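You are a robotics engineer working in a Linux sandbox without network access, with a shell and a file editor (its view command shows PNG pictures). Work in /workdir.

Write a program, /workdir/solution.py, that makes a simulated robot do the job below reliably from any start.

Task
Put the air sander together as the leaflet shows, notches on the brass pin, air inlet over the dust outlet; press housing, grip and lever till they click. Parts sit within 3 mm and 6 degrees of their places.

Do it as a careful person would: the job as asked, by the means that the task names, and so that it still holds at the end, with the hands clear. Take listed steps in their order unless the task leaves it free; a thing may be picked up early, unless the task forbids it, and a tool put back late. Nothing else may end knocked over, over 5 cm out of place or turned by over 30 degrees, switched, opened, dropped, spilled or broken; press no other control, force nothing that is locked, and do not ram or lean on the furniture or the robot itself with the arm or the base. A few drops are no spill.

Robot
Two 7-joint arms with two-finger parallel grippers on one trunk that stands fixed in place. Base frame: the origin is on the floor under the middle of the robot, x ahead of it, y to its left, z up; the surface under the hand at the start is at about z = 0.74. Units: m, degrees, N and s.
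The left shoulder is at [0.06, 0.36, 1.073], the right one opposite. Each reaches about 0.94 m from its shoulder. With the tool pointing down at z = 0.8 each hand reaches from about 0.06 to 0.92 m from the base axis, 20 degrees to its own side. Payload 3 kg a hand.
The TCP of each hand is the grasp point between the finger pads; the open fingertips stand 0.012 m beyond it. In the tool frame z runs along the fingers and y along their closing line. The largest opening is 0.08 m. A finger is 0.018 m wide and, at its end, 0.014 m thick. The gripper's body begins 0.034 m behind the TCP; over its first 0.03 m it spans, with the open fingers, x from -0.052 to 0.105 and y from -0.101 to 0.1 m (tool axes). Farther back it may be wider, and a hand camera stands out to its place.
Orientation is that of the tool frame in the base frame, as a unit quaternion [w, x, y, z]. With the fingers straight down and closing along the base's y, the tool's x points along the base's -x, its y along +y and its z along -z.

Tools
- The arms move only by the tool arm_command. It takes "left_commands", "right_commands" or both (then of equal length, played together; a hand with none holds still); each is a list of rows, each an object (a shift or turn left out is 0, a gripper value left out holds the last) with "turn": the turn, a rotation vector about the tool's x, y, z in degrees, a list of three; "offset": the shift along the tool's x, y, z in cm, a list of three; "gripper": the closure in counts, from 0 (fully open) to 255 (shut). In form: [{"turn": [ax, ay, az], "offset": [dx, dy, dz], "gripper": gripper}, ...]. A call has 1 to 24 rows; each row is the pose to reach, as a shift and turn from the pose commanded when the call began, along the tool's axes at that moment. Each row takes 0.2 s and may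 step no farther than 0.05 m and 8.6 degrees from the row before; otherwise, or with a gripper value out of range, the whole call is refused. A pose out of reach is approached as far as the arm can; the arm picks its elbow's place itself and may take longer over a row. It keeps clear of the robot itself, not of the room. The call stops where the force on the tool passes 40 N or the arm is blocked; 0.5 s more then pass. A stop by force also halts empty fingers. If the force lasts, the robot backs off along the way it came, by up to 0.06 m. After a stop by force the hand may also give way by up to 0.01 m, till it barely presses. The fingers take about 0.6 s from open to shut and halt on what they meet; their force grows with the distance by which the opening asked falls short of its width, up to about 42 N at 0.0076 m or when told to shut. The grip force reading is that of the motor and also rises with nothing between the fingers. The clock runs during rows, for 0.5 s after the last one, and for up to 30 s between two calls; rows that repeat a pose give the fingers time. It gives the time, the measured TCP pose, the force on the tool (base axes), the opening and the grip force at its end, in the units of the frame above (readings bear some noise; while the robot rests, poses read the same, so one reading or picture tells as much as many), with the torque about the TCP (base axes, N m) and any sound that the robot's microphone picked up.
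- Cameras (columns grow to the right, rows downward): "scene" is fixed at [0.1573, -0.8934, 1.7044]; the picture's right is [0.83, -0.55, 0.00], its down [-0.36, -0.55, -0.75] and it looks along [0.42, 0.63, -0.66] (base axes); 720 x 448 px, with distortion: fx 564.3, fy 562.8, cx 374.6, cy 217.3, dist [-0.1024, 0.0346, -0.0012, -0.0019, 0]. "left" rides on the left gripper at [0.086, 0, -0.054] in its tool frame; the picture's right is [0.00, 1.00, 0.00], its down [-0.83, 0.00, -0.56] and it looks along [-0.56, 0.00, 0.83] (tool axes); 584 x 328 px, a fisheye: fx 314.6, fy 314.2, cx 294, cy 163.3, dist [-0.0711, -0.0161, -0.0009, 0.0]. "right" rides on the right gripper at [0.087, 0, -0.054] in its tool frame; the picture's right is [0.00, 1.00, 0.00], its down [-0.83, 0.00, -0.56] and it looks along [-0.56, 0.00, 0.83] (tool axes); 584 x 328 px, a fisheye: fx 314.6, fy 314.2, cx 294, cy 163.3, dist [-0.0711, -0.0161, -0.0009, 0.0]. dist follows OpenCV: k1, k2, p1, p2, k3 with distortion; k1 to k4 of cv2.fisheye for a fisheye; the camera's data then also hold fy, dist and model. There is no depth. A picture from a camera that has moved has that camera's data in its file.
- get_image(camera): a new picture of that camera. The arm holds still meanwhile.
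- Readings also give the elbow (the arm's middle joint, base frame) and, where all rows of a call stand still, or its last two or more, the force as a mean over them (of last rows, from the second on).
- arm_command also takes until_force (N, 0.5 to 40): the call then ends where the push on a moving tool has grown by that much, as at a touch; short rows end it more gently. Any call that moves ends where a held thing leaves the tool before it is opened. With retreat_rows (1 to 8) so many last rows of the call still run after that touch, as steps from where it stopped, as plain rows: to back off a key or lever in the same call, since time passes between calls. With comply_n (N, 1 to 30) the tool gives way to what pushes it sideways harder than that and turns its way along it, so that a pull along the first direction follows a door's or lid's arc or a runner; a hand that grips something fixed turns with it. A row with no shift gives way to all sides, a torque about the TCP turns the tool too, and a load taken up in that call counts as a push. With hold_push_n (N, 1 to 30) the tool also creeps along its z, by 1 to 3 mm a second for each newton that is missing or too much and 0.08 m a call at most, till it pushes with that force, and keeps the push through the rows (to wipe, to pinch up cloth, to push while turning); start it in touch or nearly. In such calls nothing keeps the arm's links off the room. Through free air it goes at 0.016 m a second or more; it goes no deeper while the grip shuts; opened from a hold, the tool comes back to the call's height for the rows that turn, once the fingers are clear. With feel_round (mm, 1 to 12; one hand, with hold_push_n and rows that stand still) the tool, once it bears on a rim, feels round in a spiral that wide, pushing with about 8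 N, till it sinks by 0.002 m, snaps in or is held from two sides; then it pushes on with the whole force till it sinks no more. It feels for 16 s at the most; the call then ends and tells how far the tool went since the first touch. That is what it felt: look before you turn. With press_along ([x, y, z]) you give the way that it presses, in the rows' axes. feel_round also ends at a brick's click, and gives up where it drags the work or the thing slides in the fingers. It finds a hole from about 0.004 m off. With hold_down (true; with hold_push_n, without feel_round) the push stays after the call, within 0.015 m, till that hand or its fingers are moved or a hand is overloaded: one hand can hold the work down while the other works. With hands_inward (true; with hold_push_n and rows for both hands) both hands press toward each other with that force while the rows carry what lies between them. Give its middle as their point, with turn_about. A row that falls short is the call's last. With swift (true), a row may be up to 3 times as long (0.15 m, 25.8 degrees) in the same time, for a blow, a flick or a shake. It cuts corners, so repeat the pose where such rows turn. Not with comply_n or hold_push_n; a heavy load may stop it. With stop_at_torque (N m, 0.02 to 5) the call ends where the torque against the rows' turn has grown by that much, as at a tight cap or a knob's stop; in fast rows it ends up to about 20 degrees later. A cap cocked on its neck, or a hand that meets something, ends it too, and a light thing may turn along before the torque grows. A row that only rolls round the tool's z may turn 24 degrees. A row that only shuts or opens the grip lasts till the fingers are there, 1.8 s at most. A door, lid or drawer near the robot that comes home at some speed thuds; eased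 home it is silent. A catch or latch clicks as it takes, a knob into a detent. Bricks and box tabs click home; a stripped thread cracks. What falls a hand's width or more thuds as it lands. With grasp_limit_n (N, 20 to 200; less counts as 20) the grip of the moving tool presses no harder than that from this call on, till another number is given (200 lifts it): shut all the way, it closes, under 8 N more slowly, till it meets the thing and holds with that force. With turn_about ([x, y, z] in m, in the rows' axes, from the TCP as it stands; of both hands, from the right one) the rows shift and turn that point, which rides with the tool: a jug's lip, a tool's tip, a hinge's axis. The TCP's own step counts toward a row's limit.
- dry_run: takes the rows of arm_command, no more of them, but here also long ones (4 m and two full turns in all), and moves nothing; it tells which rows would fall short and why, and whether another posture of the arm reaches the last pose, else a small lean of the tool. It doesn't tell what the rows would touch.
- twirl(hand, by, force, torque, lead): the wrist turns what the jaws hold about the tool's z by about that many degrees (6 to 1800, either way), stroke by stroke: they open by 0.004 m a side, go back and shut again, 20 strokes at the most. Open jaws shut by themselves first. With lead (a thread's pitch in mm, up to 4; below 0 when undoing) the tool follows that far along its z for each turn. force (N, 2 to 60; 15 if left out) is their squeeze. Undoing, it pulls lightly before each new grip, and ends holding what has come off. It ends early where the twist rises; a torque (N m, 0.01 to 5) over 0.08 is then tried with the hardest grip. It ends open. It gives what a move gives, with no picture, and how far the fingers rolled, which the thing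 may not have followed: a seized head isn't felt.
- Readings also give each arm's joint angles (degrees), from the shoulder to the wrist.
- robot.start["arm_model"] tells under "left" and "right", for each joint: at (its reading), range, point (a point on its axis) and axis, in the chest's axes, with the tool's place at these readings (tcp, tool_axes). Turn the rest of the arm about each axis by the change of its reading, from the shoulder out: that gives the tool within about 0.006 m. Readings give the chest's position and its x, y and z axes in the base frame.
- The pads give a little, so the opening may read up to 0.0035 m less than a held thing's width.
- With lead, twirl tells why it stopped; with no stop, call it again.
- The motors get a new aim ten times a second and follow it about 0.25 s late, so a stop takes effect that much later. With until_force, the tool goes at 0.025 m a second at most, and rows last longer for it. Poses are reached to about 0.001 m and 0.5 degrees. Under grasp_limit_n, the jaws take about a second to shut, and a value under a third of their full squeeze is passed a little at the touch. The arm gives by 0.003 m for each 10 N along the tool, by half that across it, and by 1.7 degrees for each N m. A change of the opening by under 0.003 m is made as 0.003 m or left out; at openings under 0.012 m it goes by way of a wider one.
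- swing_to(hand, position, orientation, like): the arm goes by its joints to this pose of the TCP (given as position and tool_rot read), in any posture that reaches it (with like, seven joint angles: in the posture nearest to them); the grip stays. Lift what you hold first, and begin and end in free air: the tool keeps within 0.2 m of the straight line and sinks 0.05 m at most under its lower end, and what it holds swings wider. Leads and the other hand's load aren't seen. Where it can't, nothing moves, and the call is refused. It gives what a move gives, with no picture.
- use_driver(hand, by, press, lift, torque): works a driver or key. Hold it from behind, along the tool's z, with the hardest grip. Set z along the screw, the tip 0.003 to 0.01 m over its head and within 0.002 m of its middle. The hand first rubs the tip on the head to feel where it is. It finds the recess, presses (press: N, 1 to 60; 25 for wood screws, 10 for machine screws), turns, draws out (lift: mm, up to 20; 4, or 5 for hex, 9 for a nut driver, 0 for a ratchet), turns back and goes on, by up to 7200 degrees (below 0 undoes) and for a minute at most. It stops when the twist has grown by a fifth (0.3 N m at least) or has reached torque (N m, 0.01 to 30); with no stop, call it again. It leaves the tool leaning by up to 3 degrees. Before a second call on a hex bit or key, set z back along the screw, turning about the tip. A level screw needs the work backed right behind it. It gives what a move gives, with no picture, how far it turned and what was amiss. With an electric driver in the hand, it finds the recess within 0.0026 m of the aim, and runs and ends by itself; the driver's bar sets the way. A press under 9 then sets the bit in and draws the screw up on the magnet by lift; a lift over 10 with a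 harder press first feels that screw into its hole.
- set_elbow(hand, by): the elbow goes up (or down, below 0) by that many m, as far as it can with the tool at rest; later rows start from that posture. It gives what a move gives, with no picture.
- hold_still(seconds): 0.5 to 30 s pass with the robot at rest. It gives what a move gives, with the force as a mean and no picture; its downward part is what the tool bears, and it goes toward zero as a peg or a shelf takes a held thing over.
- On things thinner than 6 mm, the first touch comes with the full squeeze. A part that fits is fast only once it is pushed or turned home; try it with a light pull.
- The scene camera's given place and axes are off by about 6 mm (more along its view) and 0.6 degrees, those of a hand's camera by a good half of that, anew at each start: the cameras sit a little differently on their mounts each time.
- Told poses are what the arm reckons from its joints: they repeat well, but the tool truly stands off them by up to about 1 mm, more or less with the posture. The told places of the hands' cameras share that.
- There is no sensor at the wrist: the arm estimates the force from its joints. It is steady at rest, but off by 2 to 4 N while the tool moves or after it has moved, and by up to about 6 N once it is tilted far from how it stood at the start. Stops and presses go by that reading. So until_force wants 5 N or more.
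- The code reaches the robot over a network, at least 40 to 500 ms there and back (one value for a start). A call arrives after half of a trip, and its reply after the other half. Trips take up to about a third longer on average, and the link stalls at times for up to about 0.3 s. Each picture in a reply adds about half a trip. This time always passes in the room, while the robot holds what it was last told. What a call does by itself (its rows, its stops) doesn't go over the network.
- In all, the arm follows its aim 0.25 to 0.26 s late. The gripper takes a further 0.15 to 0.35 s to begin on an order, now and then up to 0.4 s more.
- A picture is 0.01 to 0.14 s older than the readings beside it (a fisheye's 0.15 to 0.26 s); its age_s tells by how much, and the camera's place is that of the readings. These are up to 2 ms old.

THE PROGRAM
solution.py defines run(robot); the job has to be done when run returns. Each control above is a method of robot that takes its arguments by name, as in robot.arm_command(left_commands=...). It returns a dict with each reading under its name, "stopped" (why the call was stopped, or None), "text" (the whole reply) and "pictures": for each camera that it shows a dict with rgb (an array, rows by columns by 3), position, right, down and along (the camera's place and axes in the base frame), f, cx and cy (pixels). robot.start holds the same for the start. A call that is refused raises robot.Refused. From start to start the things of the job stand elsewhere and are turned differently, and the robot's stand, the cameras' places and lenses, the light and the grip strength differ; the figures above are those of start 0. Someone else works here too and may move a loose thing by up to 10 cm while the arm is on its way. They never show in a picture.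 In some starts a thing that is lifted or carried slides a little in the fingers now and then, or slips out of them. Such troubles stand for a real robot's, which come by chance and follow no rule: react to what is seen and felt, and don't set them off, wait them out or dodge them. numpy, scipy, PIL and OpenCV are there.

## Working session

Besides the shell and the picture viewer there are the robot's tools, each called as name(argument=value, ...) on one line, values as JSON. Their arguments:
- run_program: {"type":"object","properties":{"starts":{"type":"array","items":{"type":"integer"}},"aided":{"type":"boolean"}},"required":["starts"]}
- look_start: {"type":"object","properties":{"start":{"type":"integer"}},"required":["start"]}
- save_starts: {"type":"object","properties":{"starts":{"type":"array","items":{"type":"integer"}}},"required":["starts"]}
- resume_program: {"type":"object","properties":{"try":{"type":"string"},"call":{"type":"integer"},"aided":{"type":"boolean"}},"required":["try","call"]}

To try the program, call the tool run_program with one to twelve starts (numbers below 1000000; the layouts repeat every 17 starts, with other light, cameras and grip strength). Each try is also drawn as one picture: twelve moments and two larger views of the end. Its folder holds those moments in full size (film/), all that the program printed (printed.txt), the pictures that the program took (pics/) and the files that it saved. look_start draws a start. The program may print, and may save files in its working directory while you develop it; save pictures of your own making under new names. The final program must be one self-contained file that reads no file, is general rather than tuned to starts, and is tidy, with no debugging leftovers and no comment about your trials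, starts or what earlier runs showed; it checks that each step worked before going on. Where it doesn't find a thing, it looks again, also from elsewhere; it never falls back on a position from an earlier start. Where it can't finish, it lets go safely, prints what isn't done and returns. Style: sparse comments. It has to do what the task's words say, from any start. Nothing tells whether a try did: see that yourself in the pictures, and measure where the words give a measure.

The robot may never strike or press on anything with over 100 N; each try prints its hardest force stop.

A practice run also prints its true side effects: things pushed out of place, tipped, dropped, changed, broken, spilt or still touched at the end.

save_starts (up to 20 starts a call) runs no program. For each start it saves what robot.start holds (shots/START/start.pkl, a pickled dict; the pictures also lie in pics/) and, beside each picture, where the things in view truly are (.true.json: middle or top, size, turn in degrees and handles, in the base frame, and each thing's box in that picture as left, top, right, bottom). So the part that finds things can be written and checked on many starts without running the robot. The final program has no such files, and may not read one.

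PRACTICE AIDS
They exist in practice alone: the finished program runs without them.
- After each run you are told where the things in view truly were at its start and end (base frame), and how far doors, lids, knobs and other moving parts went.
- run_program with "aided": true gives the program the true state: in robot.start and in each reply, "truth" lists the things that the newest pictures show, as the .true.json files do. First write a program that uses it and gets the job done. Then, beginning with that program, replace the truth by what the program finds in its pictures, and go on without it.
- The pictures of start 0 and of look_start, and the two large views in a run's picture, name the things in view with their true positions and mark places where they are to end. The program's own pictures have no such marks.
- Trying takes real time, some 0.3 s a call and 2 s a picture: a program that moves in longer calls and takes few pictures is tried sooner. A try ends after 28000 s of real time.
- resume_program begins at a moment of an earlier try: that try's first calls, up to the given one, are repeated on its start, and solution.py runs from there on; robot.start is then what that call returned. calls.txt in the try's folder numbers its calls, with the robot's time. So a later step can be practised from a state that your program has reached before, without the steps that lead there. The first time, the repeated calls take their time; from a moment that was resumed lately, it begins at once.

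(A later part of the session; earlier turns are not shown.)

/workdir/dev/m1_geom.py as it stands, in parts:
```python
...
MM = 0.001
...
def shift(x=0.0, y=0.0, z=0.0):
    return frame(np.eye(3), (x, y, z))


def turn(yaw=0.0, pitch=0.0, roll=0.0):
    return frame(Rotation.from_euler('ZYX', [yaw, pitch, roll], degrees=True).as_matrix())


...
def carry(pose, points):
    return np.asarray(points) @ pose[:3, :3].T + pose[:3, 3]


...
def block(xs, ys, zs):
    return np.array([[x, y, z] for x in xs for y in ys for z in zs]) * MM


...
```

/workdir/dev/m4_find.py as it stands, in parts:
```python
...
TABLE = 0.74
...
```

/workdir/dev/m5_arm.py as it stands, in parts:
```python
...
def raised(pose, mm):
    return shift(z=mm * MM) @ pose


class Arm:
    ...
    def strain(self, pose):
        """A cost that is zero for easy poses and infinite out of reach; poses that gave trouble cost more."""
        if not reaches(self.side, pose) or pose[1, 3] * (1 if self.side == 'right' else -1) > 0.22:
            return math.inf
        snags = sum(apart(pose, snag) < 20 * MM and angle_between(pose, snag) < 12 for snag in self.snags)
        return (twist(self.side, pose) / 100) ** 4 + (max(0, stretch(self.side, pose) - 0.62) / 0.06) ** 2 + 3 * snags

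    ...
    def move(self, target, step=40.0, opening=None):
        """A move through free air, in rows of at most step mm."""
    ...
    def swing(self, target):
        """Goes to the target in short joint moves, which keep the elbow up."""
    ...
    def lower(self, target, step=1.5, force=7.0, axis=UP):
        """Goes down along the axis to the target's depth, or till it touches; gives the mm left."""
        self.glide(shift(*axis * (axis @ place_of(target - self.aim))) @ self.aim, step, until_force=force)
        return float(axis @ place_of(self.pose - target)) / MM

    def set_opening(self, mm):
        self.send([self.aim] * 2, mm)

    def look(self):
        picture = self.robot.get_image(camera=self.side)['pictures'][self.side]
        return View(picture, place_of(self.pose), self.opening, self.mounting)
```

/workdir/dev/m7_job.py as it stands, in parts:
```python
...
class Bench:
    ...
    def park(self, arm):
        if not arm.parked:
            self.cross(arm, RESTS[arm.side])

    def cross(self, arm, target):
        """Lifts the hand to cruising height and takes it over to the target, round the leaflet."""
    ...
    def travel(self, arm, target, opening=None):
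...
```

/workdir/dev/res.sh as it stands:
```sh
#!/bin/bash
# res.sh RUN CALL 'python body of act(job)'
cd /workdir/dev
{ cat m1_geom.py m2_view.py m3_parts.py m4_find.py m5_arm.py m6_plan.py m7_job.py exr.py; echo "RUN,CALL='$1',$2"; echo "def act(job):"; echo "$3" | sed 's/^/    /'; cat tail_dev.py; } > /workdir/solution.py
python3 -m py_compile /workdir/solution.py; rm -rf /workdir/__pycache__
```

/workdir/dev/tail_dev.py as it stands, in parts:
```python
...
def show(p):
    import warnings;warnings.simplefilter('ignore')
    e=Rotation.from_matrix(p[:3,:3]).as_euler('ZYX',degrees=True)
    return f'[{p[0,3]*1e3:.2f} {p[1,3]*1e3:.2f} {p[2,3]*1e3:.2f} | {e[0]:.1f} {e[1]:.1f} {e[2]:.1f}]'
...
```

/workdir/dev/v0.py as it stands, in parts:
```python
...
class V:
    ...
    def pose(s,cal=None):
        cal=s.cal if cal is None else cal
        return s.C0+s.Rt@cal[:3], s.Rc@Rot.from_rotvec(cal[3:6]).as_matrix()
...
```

View /workdir/dev/a.png

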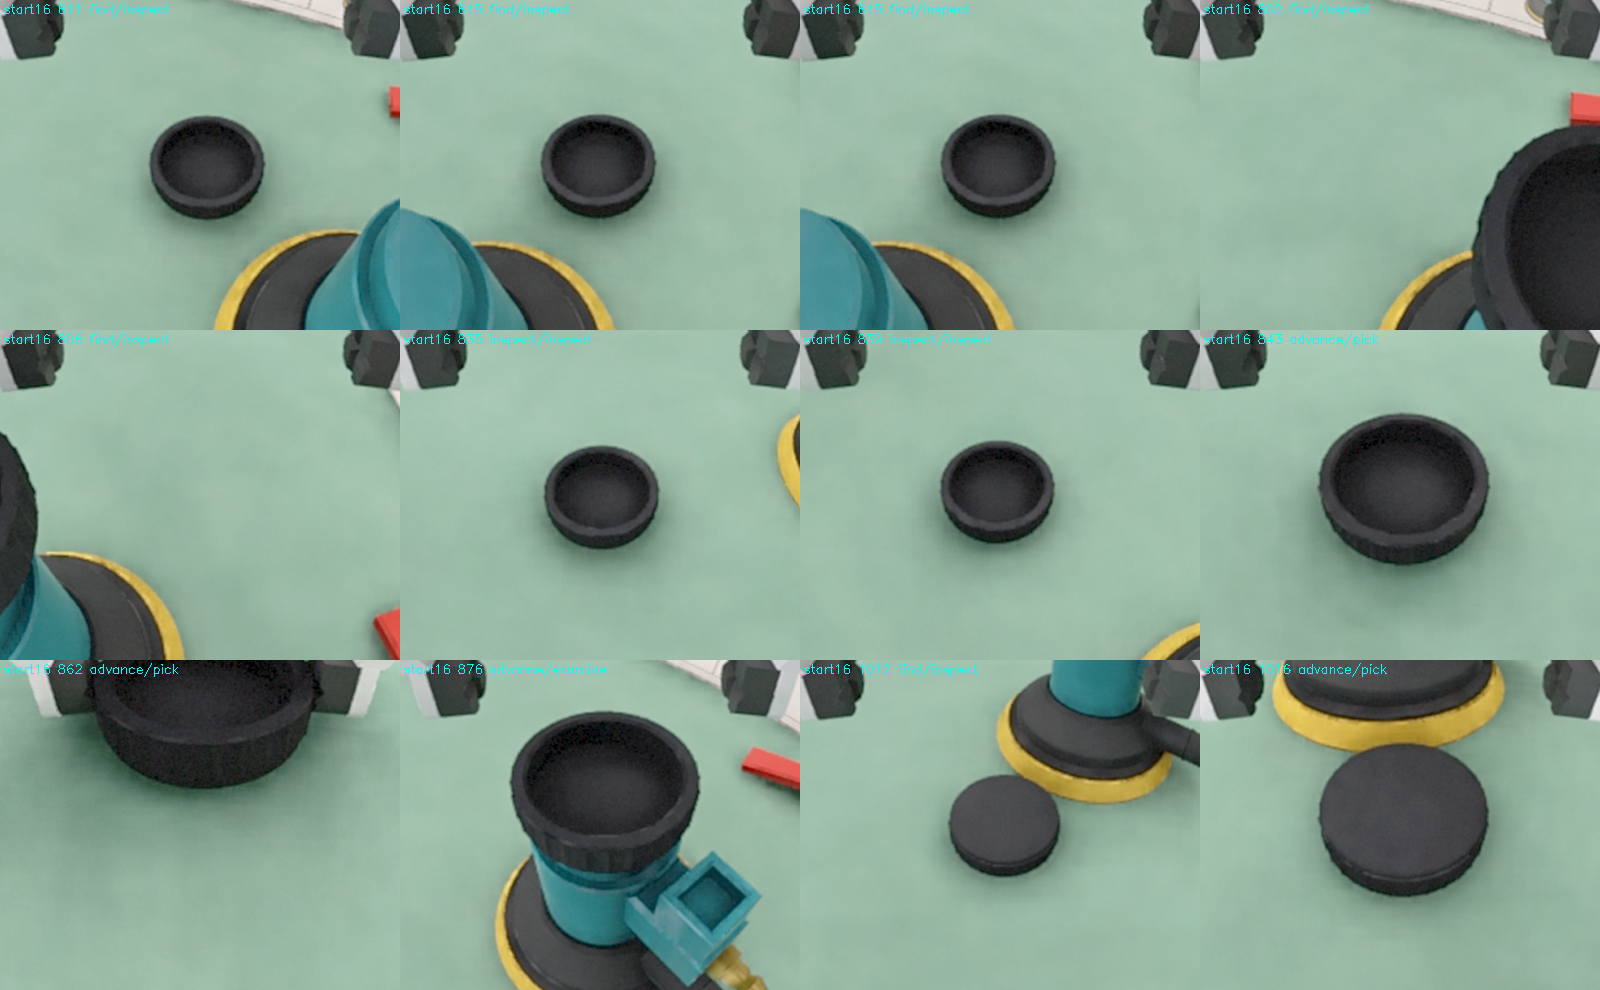

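```bash
cd /workdir/dev; grep -n "calibrate\|= prepare" ../runs/018_start0/trace.txt | head; cat > ex9.txt <<'E'
L,R=job.arms
job.travel(L,shift(.45,.3,1.0));job.cross(R,shift(.45,-.2,1.05));R.swing(shift(.45,-.12,1.09)@turn(90,-56));R.move(R.aim)
for yaw,op in ((0,80),(-90,80),(-180,28),(90,0),(-45,50)):
    L.swing(shift(.45,.06,.97)@turn(yaw));L.move(L.aim,opening=op);L.set_opening(op);R.look();print(show(L.pose))
L.swing(shift(.45,.2,1.0));L.swing(shift(.45,.08,1.03)@turn(0,0,-90));L.move(L.aim,opening=80);R.look();print(show(L.pose))
L.swing(shift(.45,.25,1.0));job.park(R)
for az,th in ((0,45),(0,60),(0,75),(0,85),(180,25),(180,40),(180,55),(90,25),(90,45),(45,35),(45,55),(135,30),(135,45),(-45,45),(-135,35)):
    best=None
    for yaw in range(0,360,15):
        p=shift(.42,.52,.9)@turn(yaw)@turn(az,th)@turn(-az)
        c=max(L.strain(p),L.strain(raised(p,-120)))
        if best is None or c<best[0]: best=(c,p)
    p=best[1]
    try:
        L.swing(raised(p,40));L.move(raised(p,40),opening=0)
        box=np.vstack([block((-105,52),(-101,101),(34,)),block((-120,65),(-105,105),(64,)),block((-9,9),(-15,15),(-12,))])
        top=raised(p,(TABLE-carry(p,box)[:,2].min())/MM+8);L.move(top,10)
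        L.lower(raised(top,-110),2.5,6);print(az,th,'touch height',round((L.pose[2,3]-TABLE)*1e3,1),'dir',np.round(-L.pose[2,:3],3),'box',round((top[2,3]-TABLE)*1e3-8))
        L.move(raised(p,40),15)
    except Trouble as t: print(az,th,t)
E
./res.sh 018_start0 $(awk '/= prepare/{print $1}' ../runs/018_start0/trace.txt) "$(cat ex9.txt)"; awk '/= prepare/{print $1}' ../runs/018_start0/trace.txt;  sed -n '78,86p' ../runs/018_start0/calls.txt
```

```text
5:  27   > calibrate left
13:  50   > calibrate right
22:  82  = prepare  -> True
82
78 113.6 s arm_command
79 113.8 s get_image
80 115.9 s swing_to
81 117.0 s arm_command
82 117.2 s get_image
83 119.7 s arm_command
84 121.6 s swing_to
85 123.6 s swing_to
86 125.4 s swing_to
```

```bash
cd /workdir/dev; ls; wc -l m*.py; cat ex9.txt; cat res.sh; cat build.sh; ls ../runs | tail -30
```

```text
a.png
b.png
b1.py
b2.py
build.sh
c.png
calL.npy
cal_005_start0_left.npy
cal_005_start0_right.npy
cal_005_start3_left.npy
cal_005_start3_right.npy
cal_005_start9_left.npy
cal_005_start9_right.npy
calls.py
chaos.py
chaos.sh
col.py
col2.py
d.png
d1.py
dv.py
e1.py
ev.sh
ex1.py
ex2.py
ex3.py
ex4.py
ex5.py
ex6.py
ex7.py
ex8.py
ex9.txt
exp.sh
exr.py
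f1.py
f2.py
f3.py
g1.py
g2.py
g3.py
g4.py
g5.py
g6.py
h1.py
l1.py
l2.py
l3.py
l4.py
lay.py
lib0.py
lib1.py
m0.png
m12.png
m1_geom.py
m2_view.py
m3_parts.py
m4.png
m4_find.py
m5_arm.py
m6_plan.py
m7_job.py
m8.png
m8_run.py
mont.py
moves.py
old1
old2
p1.py
p2.py
p3.py
p4.py
p5.py
pics.py
res.sh
s1.py
slips.py
st.py
sv.py
t.sh
tab.py
tail_dev.py
tr.py
v0.py
v1.py
v2.py
v3.py
v4.py
v5.py
v6.py
v7.py
v8.py
v9.py
vanes.pkl
vl.py
   116 m1_geom.py
   295 m2_view.py
   171 m3_parts.py
   316 m4_find.py
   176 m5_arm.py
   178 m6_plan.py
   780 m7_job.py
    11 m8_run.py
    13 mont.py
    14 moves.py
  2070 total
L,R=job.arms
job.travel(L,shift(.45,.3,1.0));job.cross(R,shift(.45,-.2,1.05));R.swing(shift(.45,-.12,1.09)@turn(90,-56));R.move(R.aim)
for yaw,op in ((0,80),(-90,80),(-180,28),(90,0),(-45,50)):
    L.swing(shift(.45,.06,.97)@turn(yaw));L.move(L.aim,opening=op);L.set_opening(op);R.look();print(show(L.pose))
L.swing(shift(.45,.2,1.0));L.swing(shift(.45,.08,1.03)@turn(0,0,-90));L.move(L.aim,opening=80);R.look();print(show(L.pose))
L.swing(shift(.45,.25,1.0));job.park(R)
for az,th in ((0,45),(0,60),(0,75),(0,85),(180,25),(180,40),(180,55),(90,25),(90,45),(45,35),(45,55),(135,30),(135,45),(-45,45),(-135,35)):
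    best=None
    for yaw in range(0,360,15):
        p=shift(.42,.52,.9)@turn(yaw)@turn(az,th)@turn(-az)
        c=max(L.strain(p),L.strain(raised(p,-120)))
        if best is None or c<best[0]: best=(c,p)
    p=best[1]
    try:
        L.swing(raised(p,40));L.move(raised(p,40),opening=0)
        box=np.vstack([block((-105,52),(-101,101),(34,)),block((-120,65),(-105,105),(64,)),block((-9,9),(-15,15),(-12,))])
        top=raised(p,(TABLE-carry(p,box)[:,2].min())/MM+8);L.move(top,10)
        L.lower(raised(top,-110),2.5,6);print(az,th,'touch height',round((L.pose[2,3]-TABLE)*1e3,1),'dir',np.round(-L.pose[2,:3],3),'box',round((top[2,3]-TABLE)*1e3-8))
        L.move(raised(p,40),15)
    except Trouble as t: print(az,th,t)
#!/bin/bash
# res.sh RUN CALL 'python body of act(job)'
cd /workdir/dev
{ cat m1_geom.py m2_view.py m3_parts.py m4_find.py m5_arm.py m6_plan.py m7_job.py exr.py; echo "RUN,CALL='$1',$2"; echo "def act(job):"; echo "$3" | sed 's/^/    /'; cat tail_dev.py; } > /workdir/solution.py
python3 -m py_compile /workdir/solution.py; rm -rf /workdir/__pycache__
#!/bin/bash
cd /workdir/dev
cat m1_geom.py m2_view.py m3_parts.py m4_find.py m5_arm.py m6_plan.py m7_job.py m8_run.py > /workdir/solution.py
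[ "$1" = final ] || cat tail_dev.py >> /workdir/solution.py
python3 -m py_compile /workdir/solution.py && wc -l /workdir/solution.py; rm -rf /workdir/__pycache__
015_start9
016_start1
016_start2
016_start4
016_start5
017_start0
017_start10
017_start11
017_start12
017_start13
017_start14
017_start15
017_start3
017_start6
017_start7
017_start8
017_start9
018_start0
018_start10
018_start14
018_start6
019_start10
020_start11
020_start12
020_start13
020_start15
020_start16
020_start7
020_start8
020_start9
```

```bash
cd /workdir/dev; cat m1_geom.py m2_view.py m3_parts.py
```

```text
"""Assembles the air sander in the leaflet's order, guided by the two hand cameras."""
import itertools
import math
import re
from collections import namedtuple
from functools import partial

import cv2
import numpy as np
from scipy import ndimage
from scipy.spatial import ConvexHull
from scipy.spatial.transform import Rotation

MM = 0.001
HANDS = ('left', 'right')
UP = np.array([0.0, 0.0, 1.0])


class Trouble(Exception):
    """A step did not work as planned."""


class Missing(Trouble):
    """A part is nowhere to be seen."""


class Dropped(Trouble):
    def __init__(self, kind, place):
        super().__init__(f'the {kind} has slipped out of the fingers')
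        self.kind = kind
        self.place = place


# ---------------------------------------------------------------- poses (4 x 4 matrices)

def wrap(angle, period=360.0):
    return (angle + period / 2) % period - period / 2


def frame(rotation, position=(0, 0, 0)):
    pose = np.eye(4)
    pose[:3, :3] = rotation
    pose[:3, 3] = position
    return pose


def shift(x=0.0, y=0.0, z=0.0):
    return frame(np.eye(3), (x, y, z))


def turn(yaw=0.0, pitch=0.0, roll=0.0):
    return frame(Rotation.from_euler('ZYX', [yaw, pitch, roll], degrees=True).as_matrix())


def nudge(six):
    return frame(Rotation.from_rotvec(six[3:6]).as_matrix(), six[:3])


def inverse(pose):
    return frame(pose[:3, :3].T, -pose[:3, :3].T @ pose[:3, 3])


def carry(pose, points):
    return np.asarray(points) @ pose[:3, :3].T + pose[:3, 3]


def place_of(pose):
    return pose[:3, 3].copy()


def heading(pose):
    return math.degrees(math.atan2(pose[1, 0] - pose[0, 1], pose[0, 0] + pose[1, 1]))


def lean(pose):
    return math.degrees(math.acos(np.clip(pose[2, 2], -1, 1)))


def angle_between(a, b):
    return math.degrees(Rotation.from_matrix(a[:3, :3].T @ b[:3, :3]).magnitude())


def apart(a, b):
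    return float(np.linalg.norm(a[:2, 3] - b[:2, 3]))


def unit(vectors):
    return vectors / (np.linalg.norm(vectors, axis=-1, keepdims=True) + 1e-12)


# A hand's frame is its tool frame flipped by DOWN: z points up the fingers, x away from the camera.
DOWN = frame(np.diag([-1.0, 1.0, -1.0]))


def ring(radius, z, count=48, x=0.0):
    """A level circle given in mm, as points in m."""
    a = np.arange(count) * 2 * np.pi / count
    return np.stack([x + radius * np.cos(a), radius * np.sin(a), np.full(count, z)], 1) * MM


def lathe(*profile):
    return np.vstack([ring(radius, z) for radius, z in profile])


def block(xs, ys, zs):
    return np.array([[x, y, z] for x in xs for y in ys for z in zs]) * MM


def pipe(radius, start, end, count=24):
    start, end = np.array(start, float), np.array(end, float)
    axis = unit(end - start)
    u = unit(np.cross([0, 1, 0], axis))
    a = np.arange(count)[:, None] * 2 * np.pi / count
    rim = radius * (np.cos(a) * u + np.sin(a) * np.cross(axis, u))
    return np.vstack([start + rim, end + rim]) * MM


# ---------------------------------------------------------------- pictures

MOUNT = DOWN @ shift(0.0865, 0, -0.054) @ turn(90, 0, -34.2)
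MAT = np.array([98.0, 142.0, 114.0])


def finger_solids(opening):
    """Convex pieces of both fingers in the hand's frame."""
    solids = []
    for side in (-1, 1):
        inner = opening / 2 / MM
        tip = block((-9, 9), side * (inner + np.array([0, 16])), (8, -12))
        root = block((-11, 11), side * (inner + np.array([14, 36])), (34,))
        solids += [tip, np.vstack([tip[0::2], root])]
    return solids


def colour_classes(image):
    soft = cv2.GaussianBlur(image, (0, 0), 0.7) + 8
    red, blue = np.log(soft[..., 0] / soft[..., 1]), np.log(soft[..., 2] / soft[..., 1])
    light = soft.mean(2) - 8
    classes = {
        'mat': (np.abs(red + 0.37) < 0.16) & (np.abs(blue + 0.23) < 0.13) & (light > 52),
        'yellow': (blue < -0.6) & (np.abs(red - 0.2) < 0.35) & (light > 42),
        'black': (light < 45) & (red > -0.2) & (blue > -0.15),
        'shade': (light < 48) & (red < -0.2) & (blue < -0.03),
        'grey': (np.abs(red) < 0.18) & (np.abs(blue) < 0.14) & (light > 45),
        'rim': (np.abs(red) < 0.26) & (np.abs(blue) < 0.16) & (light > 28),
        'cream': (np.abs(red - 0.04) < 0.17) & (blue < -0.04) & (blue > -0.35) & (light > 130),
        'white': (np.abs(red) < 0.2) & (np.abs(blue) < 0.18) & (light > 115),
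        'wood': (np.abs(red - 0.25) < 0.17) & (np.abs(blue + 0.38) < 0.2) & (light > 50),
        'red': (red > 0.45) & (light > 25),
        'teal': (red < -0.66) & (np.abs(blue - 0.04) < 0.2),
        'blue': (red < -0.2) & (blue > 0.28),
    }
    return dict(classes, ground=classes['mat'] | classes['blue'], dull=classes['shade'] | classes['rim'],
                plain=~classes['white'] & ~classes['wood'])


class View:
    """A hand camera's picture, colour-balanced on the bench mat."""

    def __init__(self, picture, tcp, opening, mounting):
        self.lens = picture
        self.mounting = mounting
        self.opening = opening
        axes = np.stack([picture['right'], picture['down'], picture['along']], 1)
        self.hand = frame(Rotation.from_matrix(axes).as_matrix() @ MOUNT[:3, :3].T, tcp)
        image = np.asarray(picture['rgb'], np.float32)
        r, g, b = cv2.blur(image, (5, 5))[::4, ::4].reshape(-1, 3).T
        mat = (g > 1.2 * r) & (g < 2.1 * r) & (g > 1.02 * b) & (g > 45)
        if mat.sum() > 200:
            image = image * (MAT / [np.median(c[mat]) for c in (r, g, b)]).astype(np.float32)
        self.image = image
        self.colours = colour_classes(image)
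        self.clear = self.unhidden([carry(self.hand, s) for s in finger_solids(opening)])

    @property
    def camera(self):
        return self.hand @ MOUNT @ nudge(self.mounting)

    def pixels(self, rays):
        lens = self.lens
        radius = np.hypot(rays[..., 0], rays[..., 1]) + 1e-12
        angle = np.minimum(np.arctan2(radius, rays[..., 2]), 1.35)
        bent = angle * np.polyval([*lens['dist'][3::-1], 1.0], angle ** 2) / radius
        return np.stack([lens['f'] * bent * rays[..., 0] + lens['cx'],
                         lens['fy'] * bent * rays[..., 1] + lens['cy']], -1)

    def project(self, points):
        return self.pixels(carry(inverse(self.camera), points))

    def unhidden(self, solids, within=None):
        """Mask of the pixels that none of these convex solids covers."""
        height, width = self.image.shape[:2]
        if within is None:
            rows, columns = np.mgrid[:height, :width]
            lit = np.hypot(columns - self.lens['cx'], rows - self.lens['cy']) < 0.92 * self.lens['f']
            within = np.pad(lit[3:-3, 3:-3], 3)
        covered = np.zeros((height, width), np.uint8)
        for solid in solids:
            hull = cv2.convexHull(np.round(self.project(solid)).astype(np.int32))
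            cv2.fillConvexPoly(covered, hull, 1)
        return within & (cv2.dilate(covered, np.ones((5, 5), np.uint8)) == 0)

    def share(self, colour, points, hidden=()):
        """The share of these points that show a colour; not a number where most of them are out of sight."""
        pixels = self.project(points)
        seen = in_mask(self.unhidden(hidden, self.clear), pixels)
        return in_mask(self.colours[colour], pixels)[seen].mean() if seen.mean() > 0.6 else math.nan


def sample(image, pixels, how=cv2.INTER_LINEAR):
    grid = pixels.reshape(-1, pixels.shape[-2], 2).astype(np.float32)
    values = cv2.remap(image, grid[..., 0], grid[..., 1], how)
    return values.reshape(pixels.shape[:-1] + image.shape[2:])


def in_mask(mask, pixels):
    return sample(mask.astype(np.uint8), pixels, cv2.INTER_NEAREST) > 0


# ---------------------------------------------------------------- model edges
# An edge sample is a row: point, tangent, outward direction, and a cue. The cue weighs
# red, green and blue so that it drops from the inside of the edge to the outside;
# its last entry is 1 where only the hue counts.

GREY = (1.0, -2.0, 1.0, 1)
RED = (0.5, -0.3, -0.2, 1)
YELLOW = (0.5, 0.0, -0.5, 1)
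TEAL = (-0.7, -0.2, 0.9, 1)
BLUE = (-0.2, -0.8, 1.0, 1)
BRIGHT = (0.3, 0.4, 0.3, 0)
DARK = (-0.3, -0.4, -0.3, 0)
CREAM = (0.6, 0.2, 0.0, 0)
NOT_YELLOW = (-0.6, -0.4, 0.0, 0)
STEEL = (1.2, -0.9, 0.8, 0)
PALE = (0.0, 0.5, 0.4, 0)


def cue_value(colours, cues):
    level = 100 / (colours.mean(-1) + 25)
    return (colours * cues[..., :3]).sum(-1) * np.where(cues[..., 3] > 0, level, 1)


def edge_rows(points, tangents, outward, cue):
    return np.hstack([points, *(np.broadcast_to(a, (len(points), np.shape(a)[-1])) for a in (tangents, outward, cue))])


def circle_edge(radius, z, cue, x=0.0, inward=False, count=72):
    outward = ring(1 / MM, 0, count)
    return edge_rows(ring(radius, z, count, x), np.cross(UP, outward), -outward if inward else outward, cue)


def line_edge(start, end, outward, cue, count):
    start, end = np.array(start) * MM, np.array(end) * MM
    points = start + (np.arange(count)[:, None] + 0.5) / count * (end - start)
    return edge_rows(points, unit(end - start), np.array(outward, float), cue)


def moved(pose, edges):
    rotation = pose[:3, :3].T
    return np.hstack([carry(pose, edges[:, :3]), edges[:, 3:6] @ rotation, edges[:, 6:9] @ rotation, edges[:, 9:]])


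def placed(shape, pose):
    """A shape that lies in this pose within the frame."""
    return lambda eye: moved(pose, shape(carry(inverse(pose), eye)))


def outline(solids, eye, cue, spacing=1.5):
    """The silhouette of a union of convex solids, seen from the eye."""
    ahead = unit(np.vstack(solids).mean(0) - eye)
    across = unit(np.cross(ahead, [0.3, 0.5, 0.1]))
    axes = np.stack([across, np.cross(ahead, across)], 1)

    def flat(points):
        return (points - eye) @ axes / ((points - eye) @ ahead)[:, None]

    hulls = []
    for solid in solids:
        corners = solid[cv2.convexHull((flat(solid) * 1000).astype(np.float32), returnPoints=False)[:, 0]]
        side = unit(np.roll(flat(corners), -1, 0) - flat(corners))
        hulls.append((corners, flat(corners), np.stack([side[:, 1], -side[:, 0]], 1)))
    rows = []
    for index, (corners, _, normals) in enumerate(hulls):
        sides = np.roll(corners, -1, 0) - corners
        counts = np.maximum(1, np.round(np.linalg.norm(sides, axis=1) / (spacing * MM))).astype(int)
        which = np.repeat(np.arange(len(corners)), counts)
        along = np.concatenate([(np.arange(n) + 0.5) / n for n in counts])
        points = corners[which] + along[:, None] * sides[which]
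        keep = np.ones(len(points), bool)
        for other, (_, flat_corners, other_normals) in enumerate(hulls):
            if other != index:
                beyond = flat(points) + 0.008 * normals[which]
                keep &= ((beyond[:, None] - flat_corners) * other_normals).sum(2).max(1) > 0
        rows.append(edge_rows(points, unit(sides[which]), normals[which] @ axes.T, cue)[keep])
    return np.vstack(rows)


# ---------------------------------------------------------------- fitting a model to pictures

def lay_over(view, shape, pose, clear):
    """The model's visible edge samples with their pixels and pixel normals."""
    to_camera = inverse(view.camera) @ pose
    edges = shape(place_of(inverse(to_camera)))
    seen = moved(to_camera, edges)
    pixels = view.pixels(seen[:, :3])
    tangents = unit(view.pixels(seen[:, :3] + 1e-4 * seen[:, 3:6]) - pixels)
    normals = np.stack([tangents[:, 1], -tangents[:, 0]], 1)
    normals *= np.sign(((view.pixels(seen[:, :3] + 1e-4 * seen[:, 6:9]) - pixels) * normals).sum(1))[:, None]
    keep = in_mask(clear, pixels) if len(pixels) else np.zeros(0, bool)
    return edges[keep], pixels[keep], normals[keep]


def trace(view, edges, pixels, normals, reach):
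    """Finds each sample's edge along its normal; gives the found pixels and their weights."""
    steps = np.arange(-reach - 4, reach + 4.1, 0.5)
    line = pixels[:, None] + steps[:, None] * normals[:, None]
    tangents = normals[:, None, ::-1] * [1, -1]
    colours = sum(sample(view.image, line + k * tangents, cv2.INTER_CUBIC) for k in (-1.2, 0, 1.2)) / 3
    colours = np.maximum(colours, 0)

    def drop(values):
        return -2 * ndimage.gaussian_filter1d(values, 1.7, axis=1, order=1)

    rows = np.arange(len(pixels))
    cued = drop(cue_value(colours, edges[:, None, 9:]))
    best = 8 + (cued * (1 - 0.4 * (steps / reach) ** 2))[:, 8:-8].argmax(1)
    weights = np.clip((cued[rows, best] - 1.5) / 6, 0, 1)
    # The edge itself lies where the two sides' colours mix fastest.
    smooth = ndimage.uniform_filter1d(colours, 3, axis=1)
    mixing = drop((colours * unit(smooth[rows, best - 5] - smooth[rows, best + 5])[:, None]).sum(2))
    for _ in range(3):
        here = mixing[rows, best]
        best = best + (mixing[rows, best + 1] > here) - (mixing[rows, best - 1] > here)
    before, peak, after = (mixing[rows, best + k] for k in (-1, 0, 1))
    offset = steps[best] + 0.25 * np.clip((before - after) / np.minimum(before - 2 * peak + after, -1e-6), -2, 2)
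    return pixels + offset[:, None] * normals, weights


def solve(misses, start, sigma, weights, scale, rounds=4):
    """Robust Gauss-Newton on pixel misses, with a Gaussian pull of each parameter toward zero."""
    x = np.array(start, float)
    free = np.flatnonzero(sigma)
    pull = 1.0 / np.asarray(sigma, float)[free] ** 2
    for _ in range(rounds):
        miss = misses(x)
        slopes = np.stack([(misses(x + 1e-5 * np.eye(len(x))[k]) - miss) / 1e-5 for k in free], 1)
        weight = 0.25 * weights / (1 + (miss / scale) ** 2)
        normal = slopes.T @ (slopes * weight[:, None]) + np.diag(pull)
        x[free] -= np.linalg.solve(normal, slopes.T @ (weight * miss) + pull * x[free])
    return x


def fit(shape, pose, views, sigma, reaches=(8, 5, 3, 2, 2), hidden=(), held=False):
    """Refines a pose (in the hand's frame if held); gives it and the share of its edges that are seen.

    sigma: how far it may be off along (mm) and about (degrees) its own axes; 0 fixes a value.
    """
    sigma = np.concatenate([np.array(sigma[:3]) * MM, np.radians(sigma[3:])])
    masks = [view.unhidden(hidden, view.clear) if len(hidden) else view.clear for view in views]
    anchors = [view.hand if held else np.eye(4) for view in views]
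    x = np.zeros(6)
    for reach in reaches:
        marks = []
        for view, mask, anchor in zip(views, masks, anchors):
            edges, pixels, normals = lay_over(view, shape, anchor @ pose @ nudge(x), mask)
            if len(edges):
                marks.append((view, inverse(view.camera) @ anchor @ pose, edges[:, :3], normals,
                              *trace(view, edges, pixels, normals, reach)))
        if sum(len(mark[2]) for mark in marks) < 12:
            return pose, 0.0

        def misses(x):
            return np.concatenate([((view.pixels(carry(to_camera @ nudge(x), points)) - found) * normals).sum(1)
                                   for view, to_camera, points, normals, found, _ in marks])

        weights = np.concatenate([mark[5] for mark in marks])
        x = solve(misses, x, sigma, weights, max(0.5, reach / 4))
    return pose @ nudge(x), float(np.mean((weights > 0.25) & (np.abs(misses(x)) < 1.2)))


def learn_edges(view, shape, held):
    """A held part's edges in the hand's frame, each set to where it shows in this view."""
    pose = view.hand @ held
    edges, pixels, normals = lay_over(view, shape, pose, view.clear)
    found, weights = trace(view, edges, pixels, normals, 2)
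    off = ((found - pixels) * normals).sum(1)
    rate = ((view.project(carry(pose, edges[:, :3] + MM * edges[:, 6:9])) - pixels) * normals).sum(1)
    edges[:, :3] += (off / np.maximum(rate, 0.3) * MM)[:, None] * edges[:, 6:9]
    return moved(held, edges[(weights > 0.4) & (np.abs(off) < 2) & (rate > 0.3)])


def contrast(view, shape, pose, shifts=((0, 0, 0),), hidden=()):
    """How well the model's edges show when the pose is shifted by each of these (base axes)."""
    mask = view.unhidden(hidden, view.clear) if len(hidden) else view.clear
    edges, _, normals = lay_over(view, shape, pose, mask)
    if len(edges) < 3:
        return np.zeros(len(shifts))
    pixels = view.project(carry(pose, edges[:, :3]) + np.asarray(shifts, float)[:, None])
    inside, outside = (cue_value(sample(view.image, pixels + k * normals), edges[:, 9:]) for k in (-1.5, 1.5))
    return np.tanh((inside - outside) / 25).mean(1)


def sweep(view, shape, pose, span, yaws=(0,), step=1.0, hidden=()):
    """The best of all poses within span mm of this one, turned by any of these yaws."""
    steps = np.arange(-span, span + step / 2, step) * MM
    shifts = np.array([[x, y, 0] for x in steps for y in steps])
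    turned = [frame((turn(yaw) @ pose)[:3, :3], place_of(pose)) for yaw in yaws]
    scores = np.array([contrast(view, shape, candidate, shifts, hidden) for candidate in turned])
    which, where = np.unravel_index(scores.argmax(), scores.shape)
    return shift(*shifts[where]) @ turned[which]


# ---------------------------------------------------------------- the parts
# Sizes are in mm. A part's frame has its origin on its axis at its underside; x points
# away from the notch, along the dust outlet or air inlet, and to the lever's plug end.

HEIGHTS = {'base': 40, 'plate': 10, 'rotor': 25.5, 'cylinder': 26, 'vane': 25, 'bearing': 9, 'housing': 65,
           'grip': 18, 'lever': 22.2, 'stand': 14.7}
PIN_TOP = 85.5
SHAFT_TOP = 97.0
SLOT_YAWS = (0, 72, -72, 144, -144)
POCKET_XS = (0, -40, 40, -80, 80)
POCKETS = [shift(x * MM, 0, 6.3 * MM) for x in POCKET_XS]

OUTLET = pipe(10.3, (40, 0, 27.6), (85.9, 0, 27.6))
PIN = lathe((1.6, 42), (1.6, PIN_TOP - 3), (0.4, PIN_TOP)) - (22 * MM, 0, 0)
SHAFT = lathe((4.2, 40), (4.2, SHAFT_TOP))
NIPPLE = pipe(6, (60, 0, 39), (86, 0, 39))


def lever_slab(z, inset=0.0):
    ends = ((-62 + inset, 12.9 - inset), (7.8 - inset, 10.2 - inset))
    return np.array([[x, side * half, z] for x, half in ends for side in (-1, 1)]) * MM


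SOLIDS = {
    'base': [lathe((62.5, 0), (55, 13), (45, 28), (33, 40)), OUTLET, SHAFT, PIN],
    'plate': [lathe((24, 0), (24, 10))],
    'rotor': [lathe((17, 0), (17, 25.5))],
    'cylinder': [lathe((24, 0), (24, 26))],
    'vane': [block((-4.9, 4.9), (-1.4, 1.4), (0, 25))],
    'bearing': [lathe((12, 0), (12, 9))],
    'housing': [lathe((28.5, 0), (28.5, 53)), lathe((25.7, 50), (25.7, 61), (23.2, 65)),
                block((25, 62.3), (-13.1, 13.1), (28.6, 48)), block((38.2, 60.4), (-12, 12), (45, 68)), NIPPLE],
    'grip': [lathe((29.5, 1), (29.5, 12), (28.5, 14.4), (25, 18))],
    'lever': [np.vstack([lever_slab(13.8), lever_slab(19.3), lever_slab(22.2, 2.7)]),
              block((-7.1, 7.1), (-8, 8), (0, 16))],
    'stand': [block(np.linspace(-101, 101, 41), np.linspace(-23.5, 23.5, 9), (0, 6)),
              *(block(x + np.linspace(-9.5, 9.5, 5), (-6, 0, 6), (6, 10, 14.7)) for x in POCKET_XS)],
}

# Only the faces of these parts have a colour of their own; their sides mirror the mat.
FACES = {'plate': ring(23.9, 9.5), 'bearing': ring(10.2, 9)}


def near_side(edges, eye, slack=0.2):
    towards = eye - edges[:, :3]
    return edges[(towards * edges[:, 6:9]).sum(1) > -slack * towards[:, 2]]


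def outlet_edges(eye):
    outlet = outline([OUTLET], eye, DARK)
    return outlet[outlet[:, 0] > 68 * MM]


def pointer_edges(eye):
    return np.vstack([outlet_edges(eye), outline([PIN], eye, YELLOW, spacing=3)])


def base_edges(eye):
    skirt = np.vstack([circle_edge(62.5, 1.8, YELLOW, count=120), circle_edge(54.85, 12.3, NOT_YELLOW, count=120)])
    return np.vstack([near_side(skirt[skirt[:, 6] < 0.85], eye), outlet_edges(eye)])


def bare_base_edges(eye):
    return np.vstack([base_edges(eye), circle_edge(23.55, 40, BRIGHT)])


def notch_edges(z):
    return np.vstack([line_edge((-23.3, side * 2.4, z), (-20.2, side * 2.4, z), (0, -side, 0), STEEL, 4)
                      for side in (-1, 1)] + [line_edge((-19.7, -1.6, z), (-19.7, 1.6, z), (-1, 0, 0), STEEL, 3)])


def rim_edges(z):
    rim = circle_edge(23.9, z, GREY)
    return rim[rim[:, 6] > -0.985]


def plate_edges(eye):
    return np.vstack([rim_edges(9.3), notch_edges(10), circle_edge(11.4, 10, DARK, count=24)])


def cylinder_edges(eye):
    return np.vstack([rim_edges(25.5), notch_edges(26), circle_edge(19.6, 25.5, STEEL, x=1.9, inward=True)])


def slot_edges(z=25.5):
    sides = np.vstack([line_edge((7.8, side * 1.75, z), (16, side * 1.75, z), (0, -side, 0), CREAM, 7)
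                       for side in (-1, 1)])
    return np.vstack([moved(turn(yaw), sides) for yaw in SLOT_YAWS])


def rotor_edges(eye):
    rim = circle_edge(17, 25.5, CREAM, count=60)
    return np.vstack([rim[np.abs(wrap(np.arange(60) * 6.0, 72)) > 10], slot_edges()])


def bearing_edges(eye):
    return np.vstack([circle_edge(10.2, 9, RED, count=36), circle_edge(6.75, 9, RED, inward=True, count=24)])


def vane_edges(eye, above=19):
    """The top of a standing vane; its short edges count more, as only they fix it lengthwise."""
    edges = outline([block((-4.7, 4.7), (-1.4, 1.4), (0, 25))], eye, RED, spacing=1.0)
    if abs(eye[0]) > abs(eye[1]):
        end = math.copysign(1, eye[0])
        edges = np.vstack([edges, line_edge((4.7 * end, -1.2, 25), (4.7 * end, 1.2, 25), (end, 0, 0), CREAM, 3)])
    edges = edges[edges[:, 2] > above * MM]
    return np.repeat(edges, 1 + 2 * (np.abs(edges[:, 4]) > 0.9), axis=0)


def vane_tip_edges(eye):
    """The lower end of a vane that hangs edge-on below the fingers."""
    end = math.copysign(4.4, eye[0])
    sides = [line_edge((end, side * 1.4, 1.2), (end, side * 1.4, 9), (0, side, 0), RED, 10) for side in (-1, 1)]
    return np.vstack([*sides, line_edge((end, -1, 0.5), (end, 1, 0.5), (0, 0, -1), RED, 8)])


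def socket_edges():
    corners = [(41.8, -8.4), (56.8, -8.4), (56.8, 8.4), (41.8, 8.4)]
    inward = [(0, 1, 0), (-1, 0, 0), (0, -1, 0), (1, 0, 0)]
    return np.vstack([line_edge((*corners[k], 68), (*corners[k - 3], 68), inward[k], PALE, 10)[1:-1]
                      for k in range(4)])


def housing_edges(eye):
    edges = outline(SOLIDS['housing'], eye, TEAL)
    return np.vstack([edges[edges[:, 0] < 62.5 * MM], socket_edges()])


def grip_edges(eye):
    return outline(SOLIDS['grip'], eye, DARK)


def lever_edges(eye):
    return outline(SOLIDS['lever'], eye, RED)


def stand_edges(eye):
    return outline(SOLIDS['stand'][:1], eye, BLUE, spacing=3)


def held_edges(kind, eye):
    """The edges that show while a part hangs in the fingers."""
    edges = EDGES[kind](eye)
    if kind in ('plate', 'rotor', 'cylinder', 'bearing'):
        sides = outline(SOLIDS[kind], eye, CREAM if kind == 'rotor' else DARK)
        edges = np.vstack([edges, sides[sides[:, 2] < (HEIGHTS[kind] - 2) * MM]])
    return edges


def fitted_edges(kind, first, eye):
    """The edges that show once a part is on the sander."""
    edges = EDGES[kind](eye)
    if first:
        edges[edges[:, 12] > 0, 9:] = STEEL
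    return edges


def silhouette(kind, eye):
    """The edges that show however a part lies."""
    cue = {'vane': RED, 'lever': RED, 'housing': TEAL, 'rotor': CREAM}.get(kind, DARK)
    edges = outline(SOLIDS[kind][:4], eye, cue, spacing=1.0 if kind == 'vane' else 2.0)
    if kind in FACES:
        face = circle_edge(23.9, 9.3, GREY) if kind == 'plate' else bearing_edges(eye)
        edges = np.vstack([face, edges[edges[:, 2] < 2 * MM]])
    return edges


EDGES = {'base': base_edges, 'plate': plate_edges, 'rotor': rotor_edges, 'cylinder': cylinder_edges,
         'vane': vane_edges, 'bearing': bearing_edges, 'housing': housing_edges, 'grip': grip_edges,
         'lever': lever_edges, 'stand': stand_edges}
```

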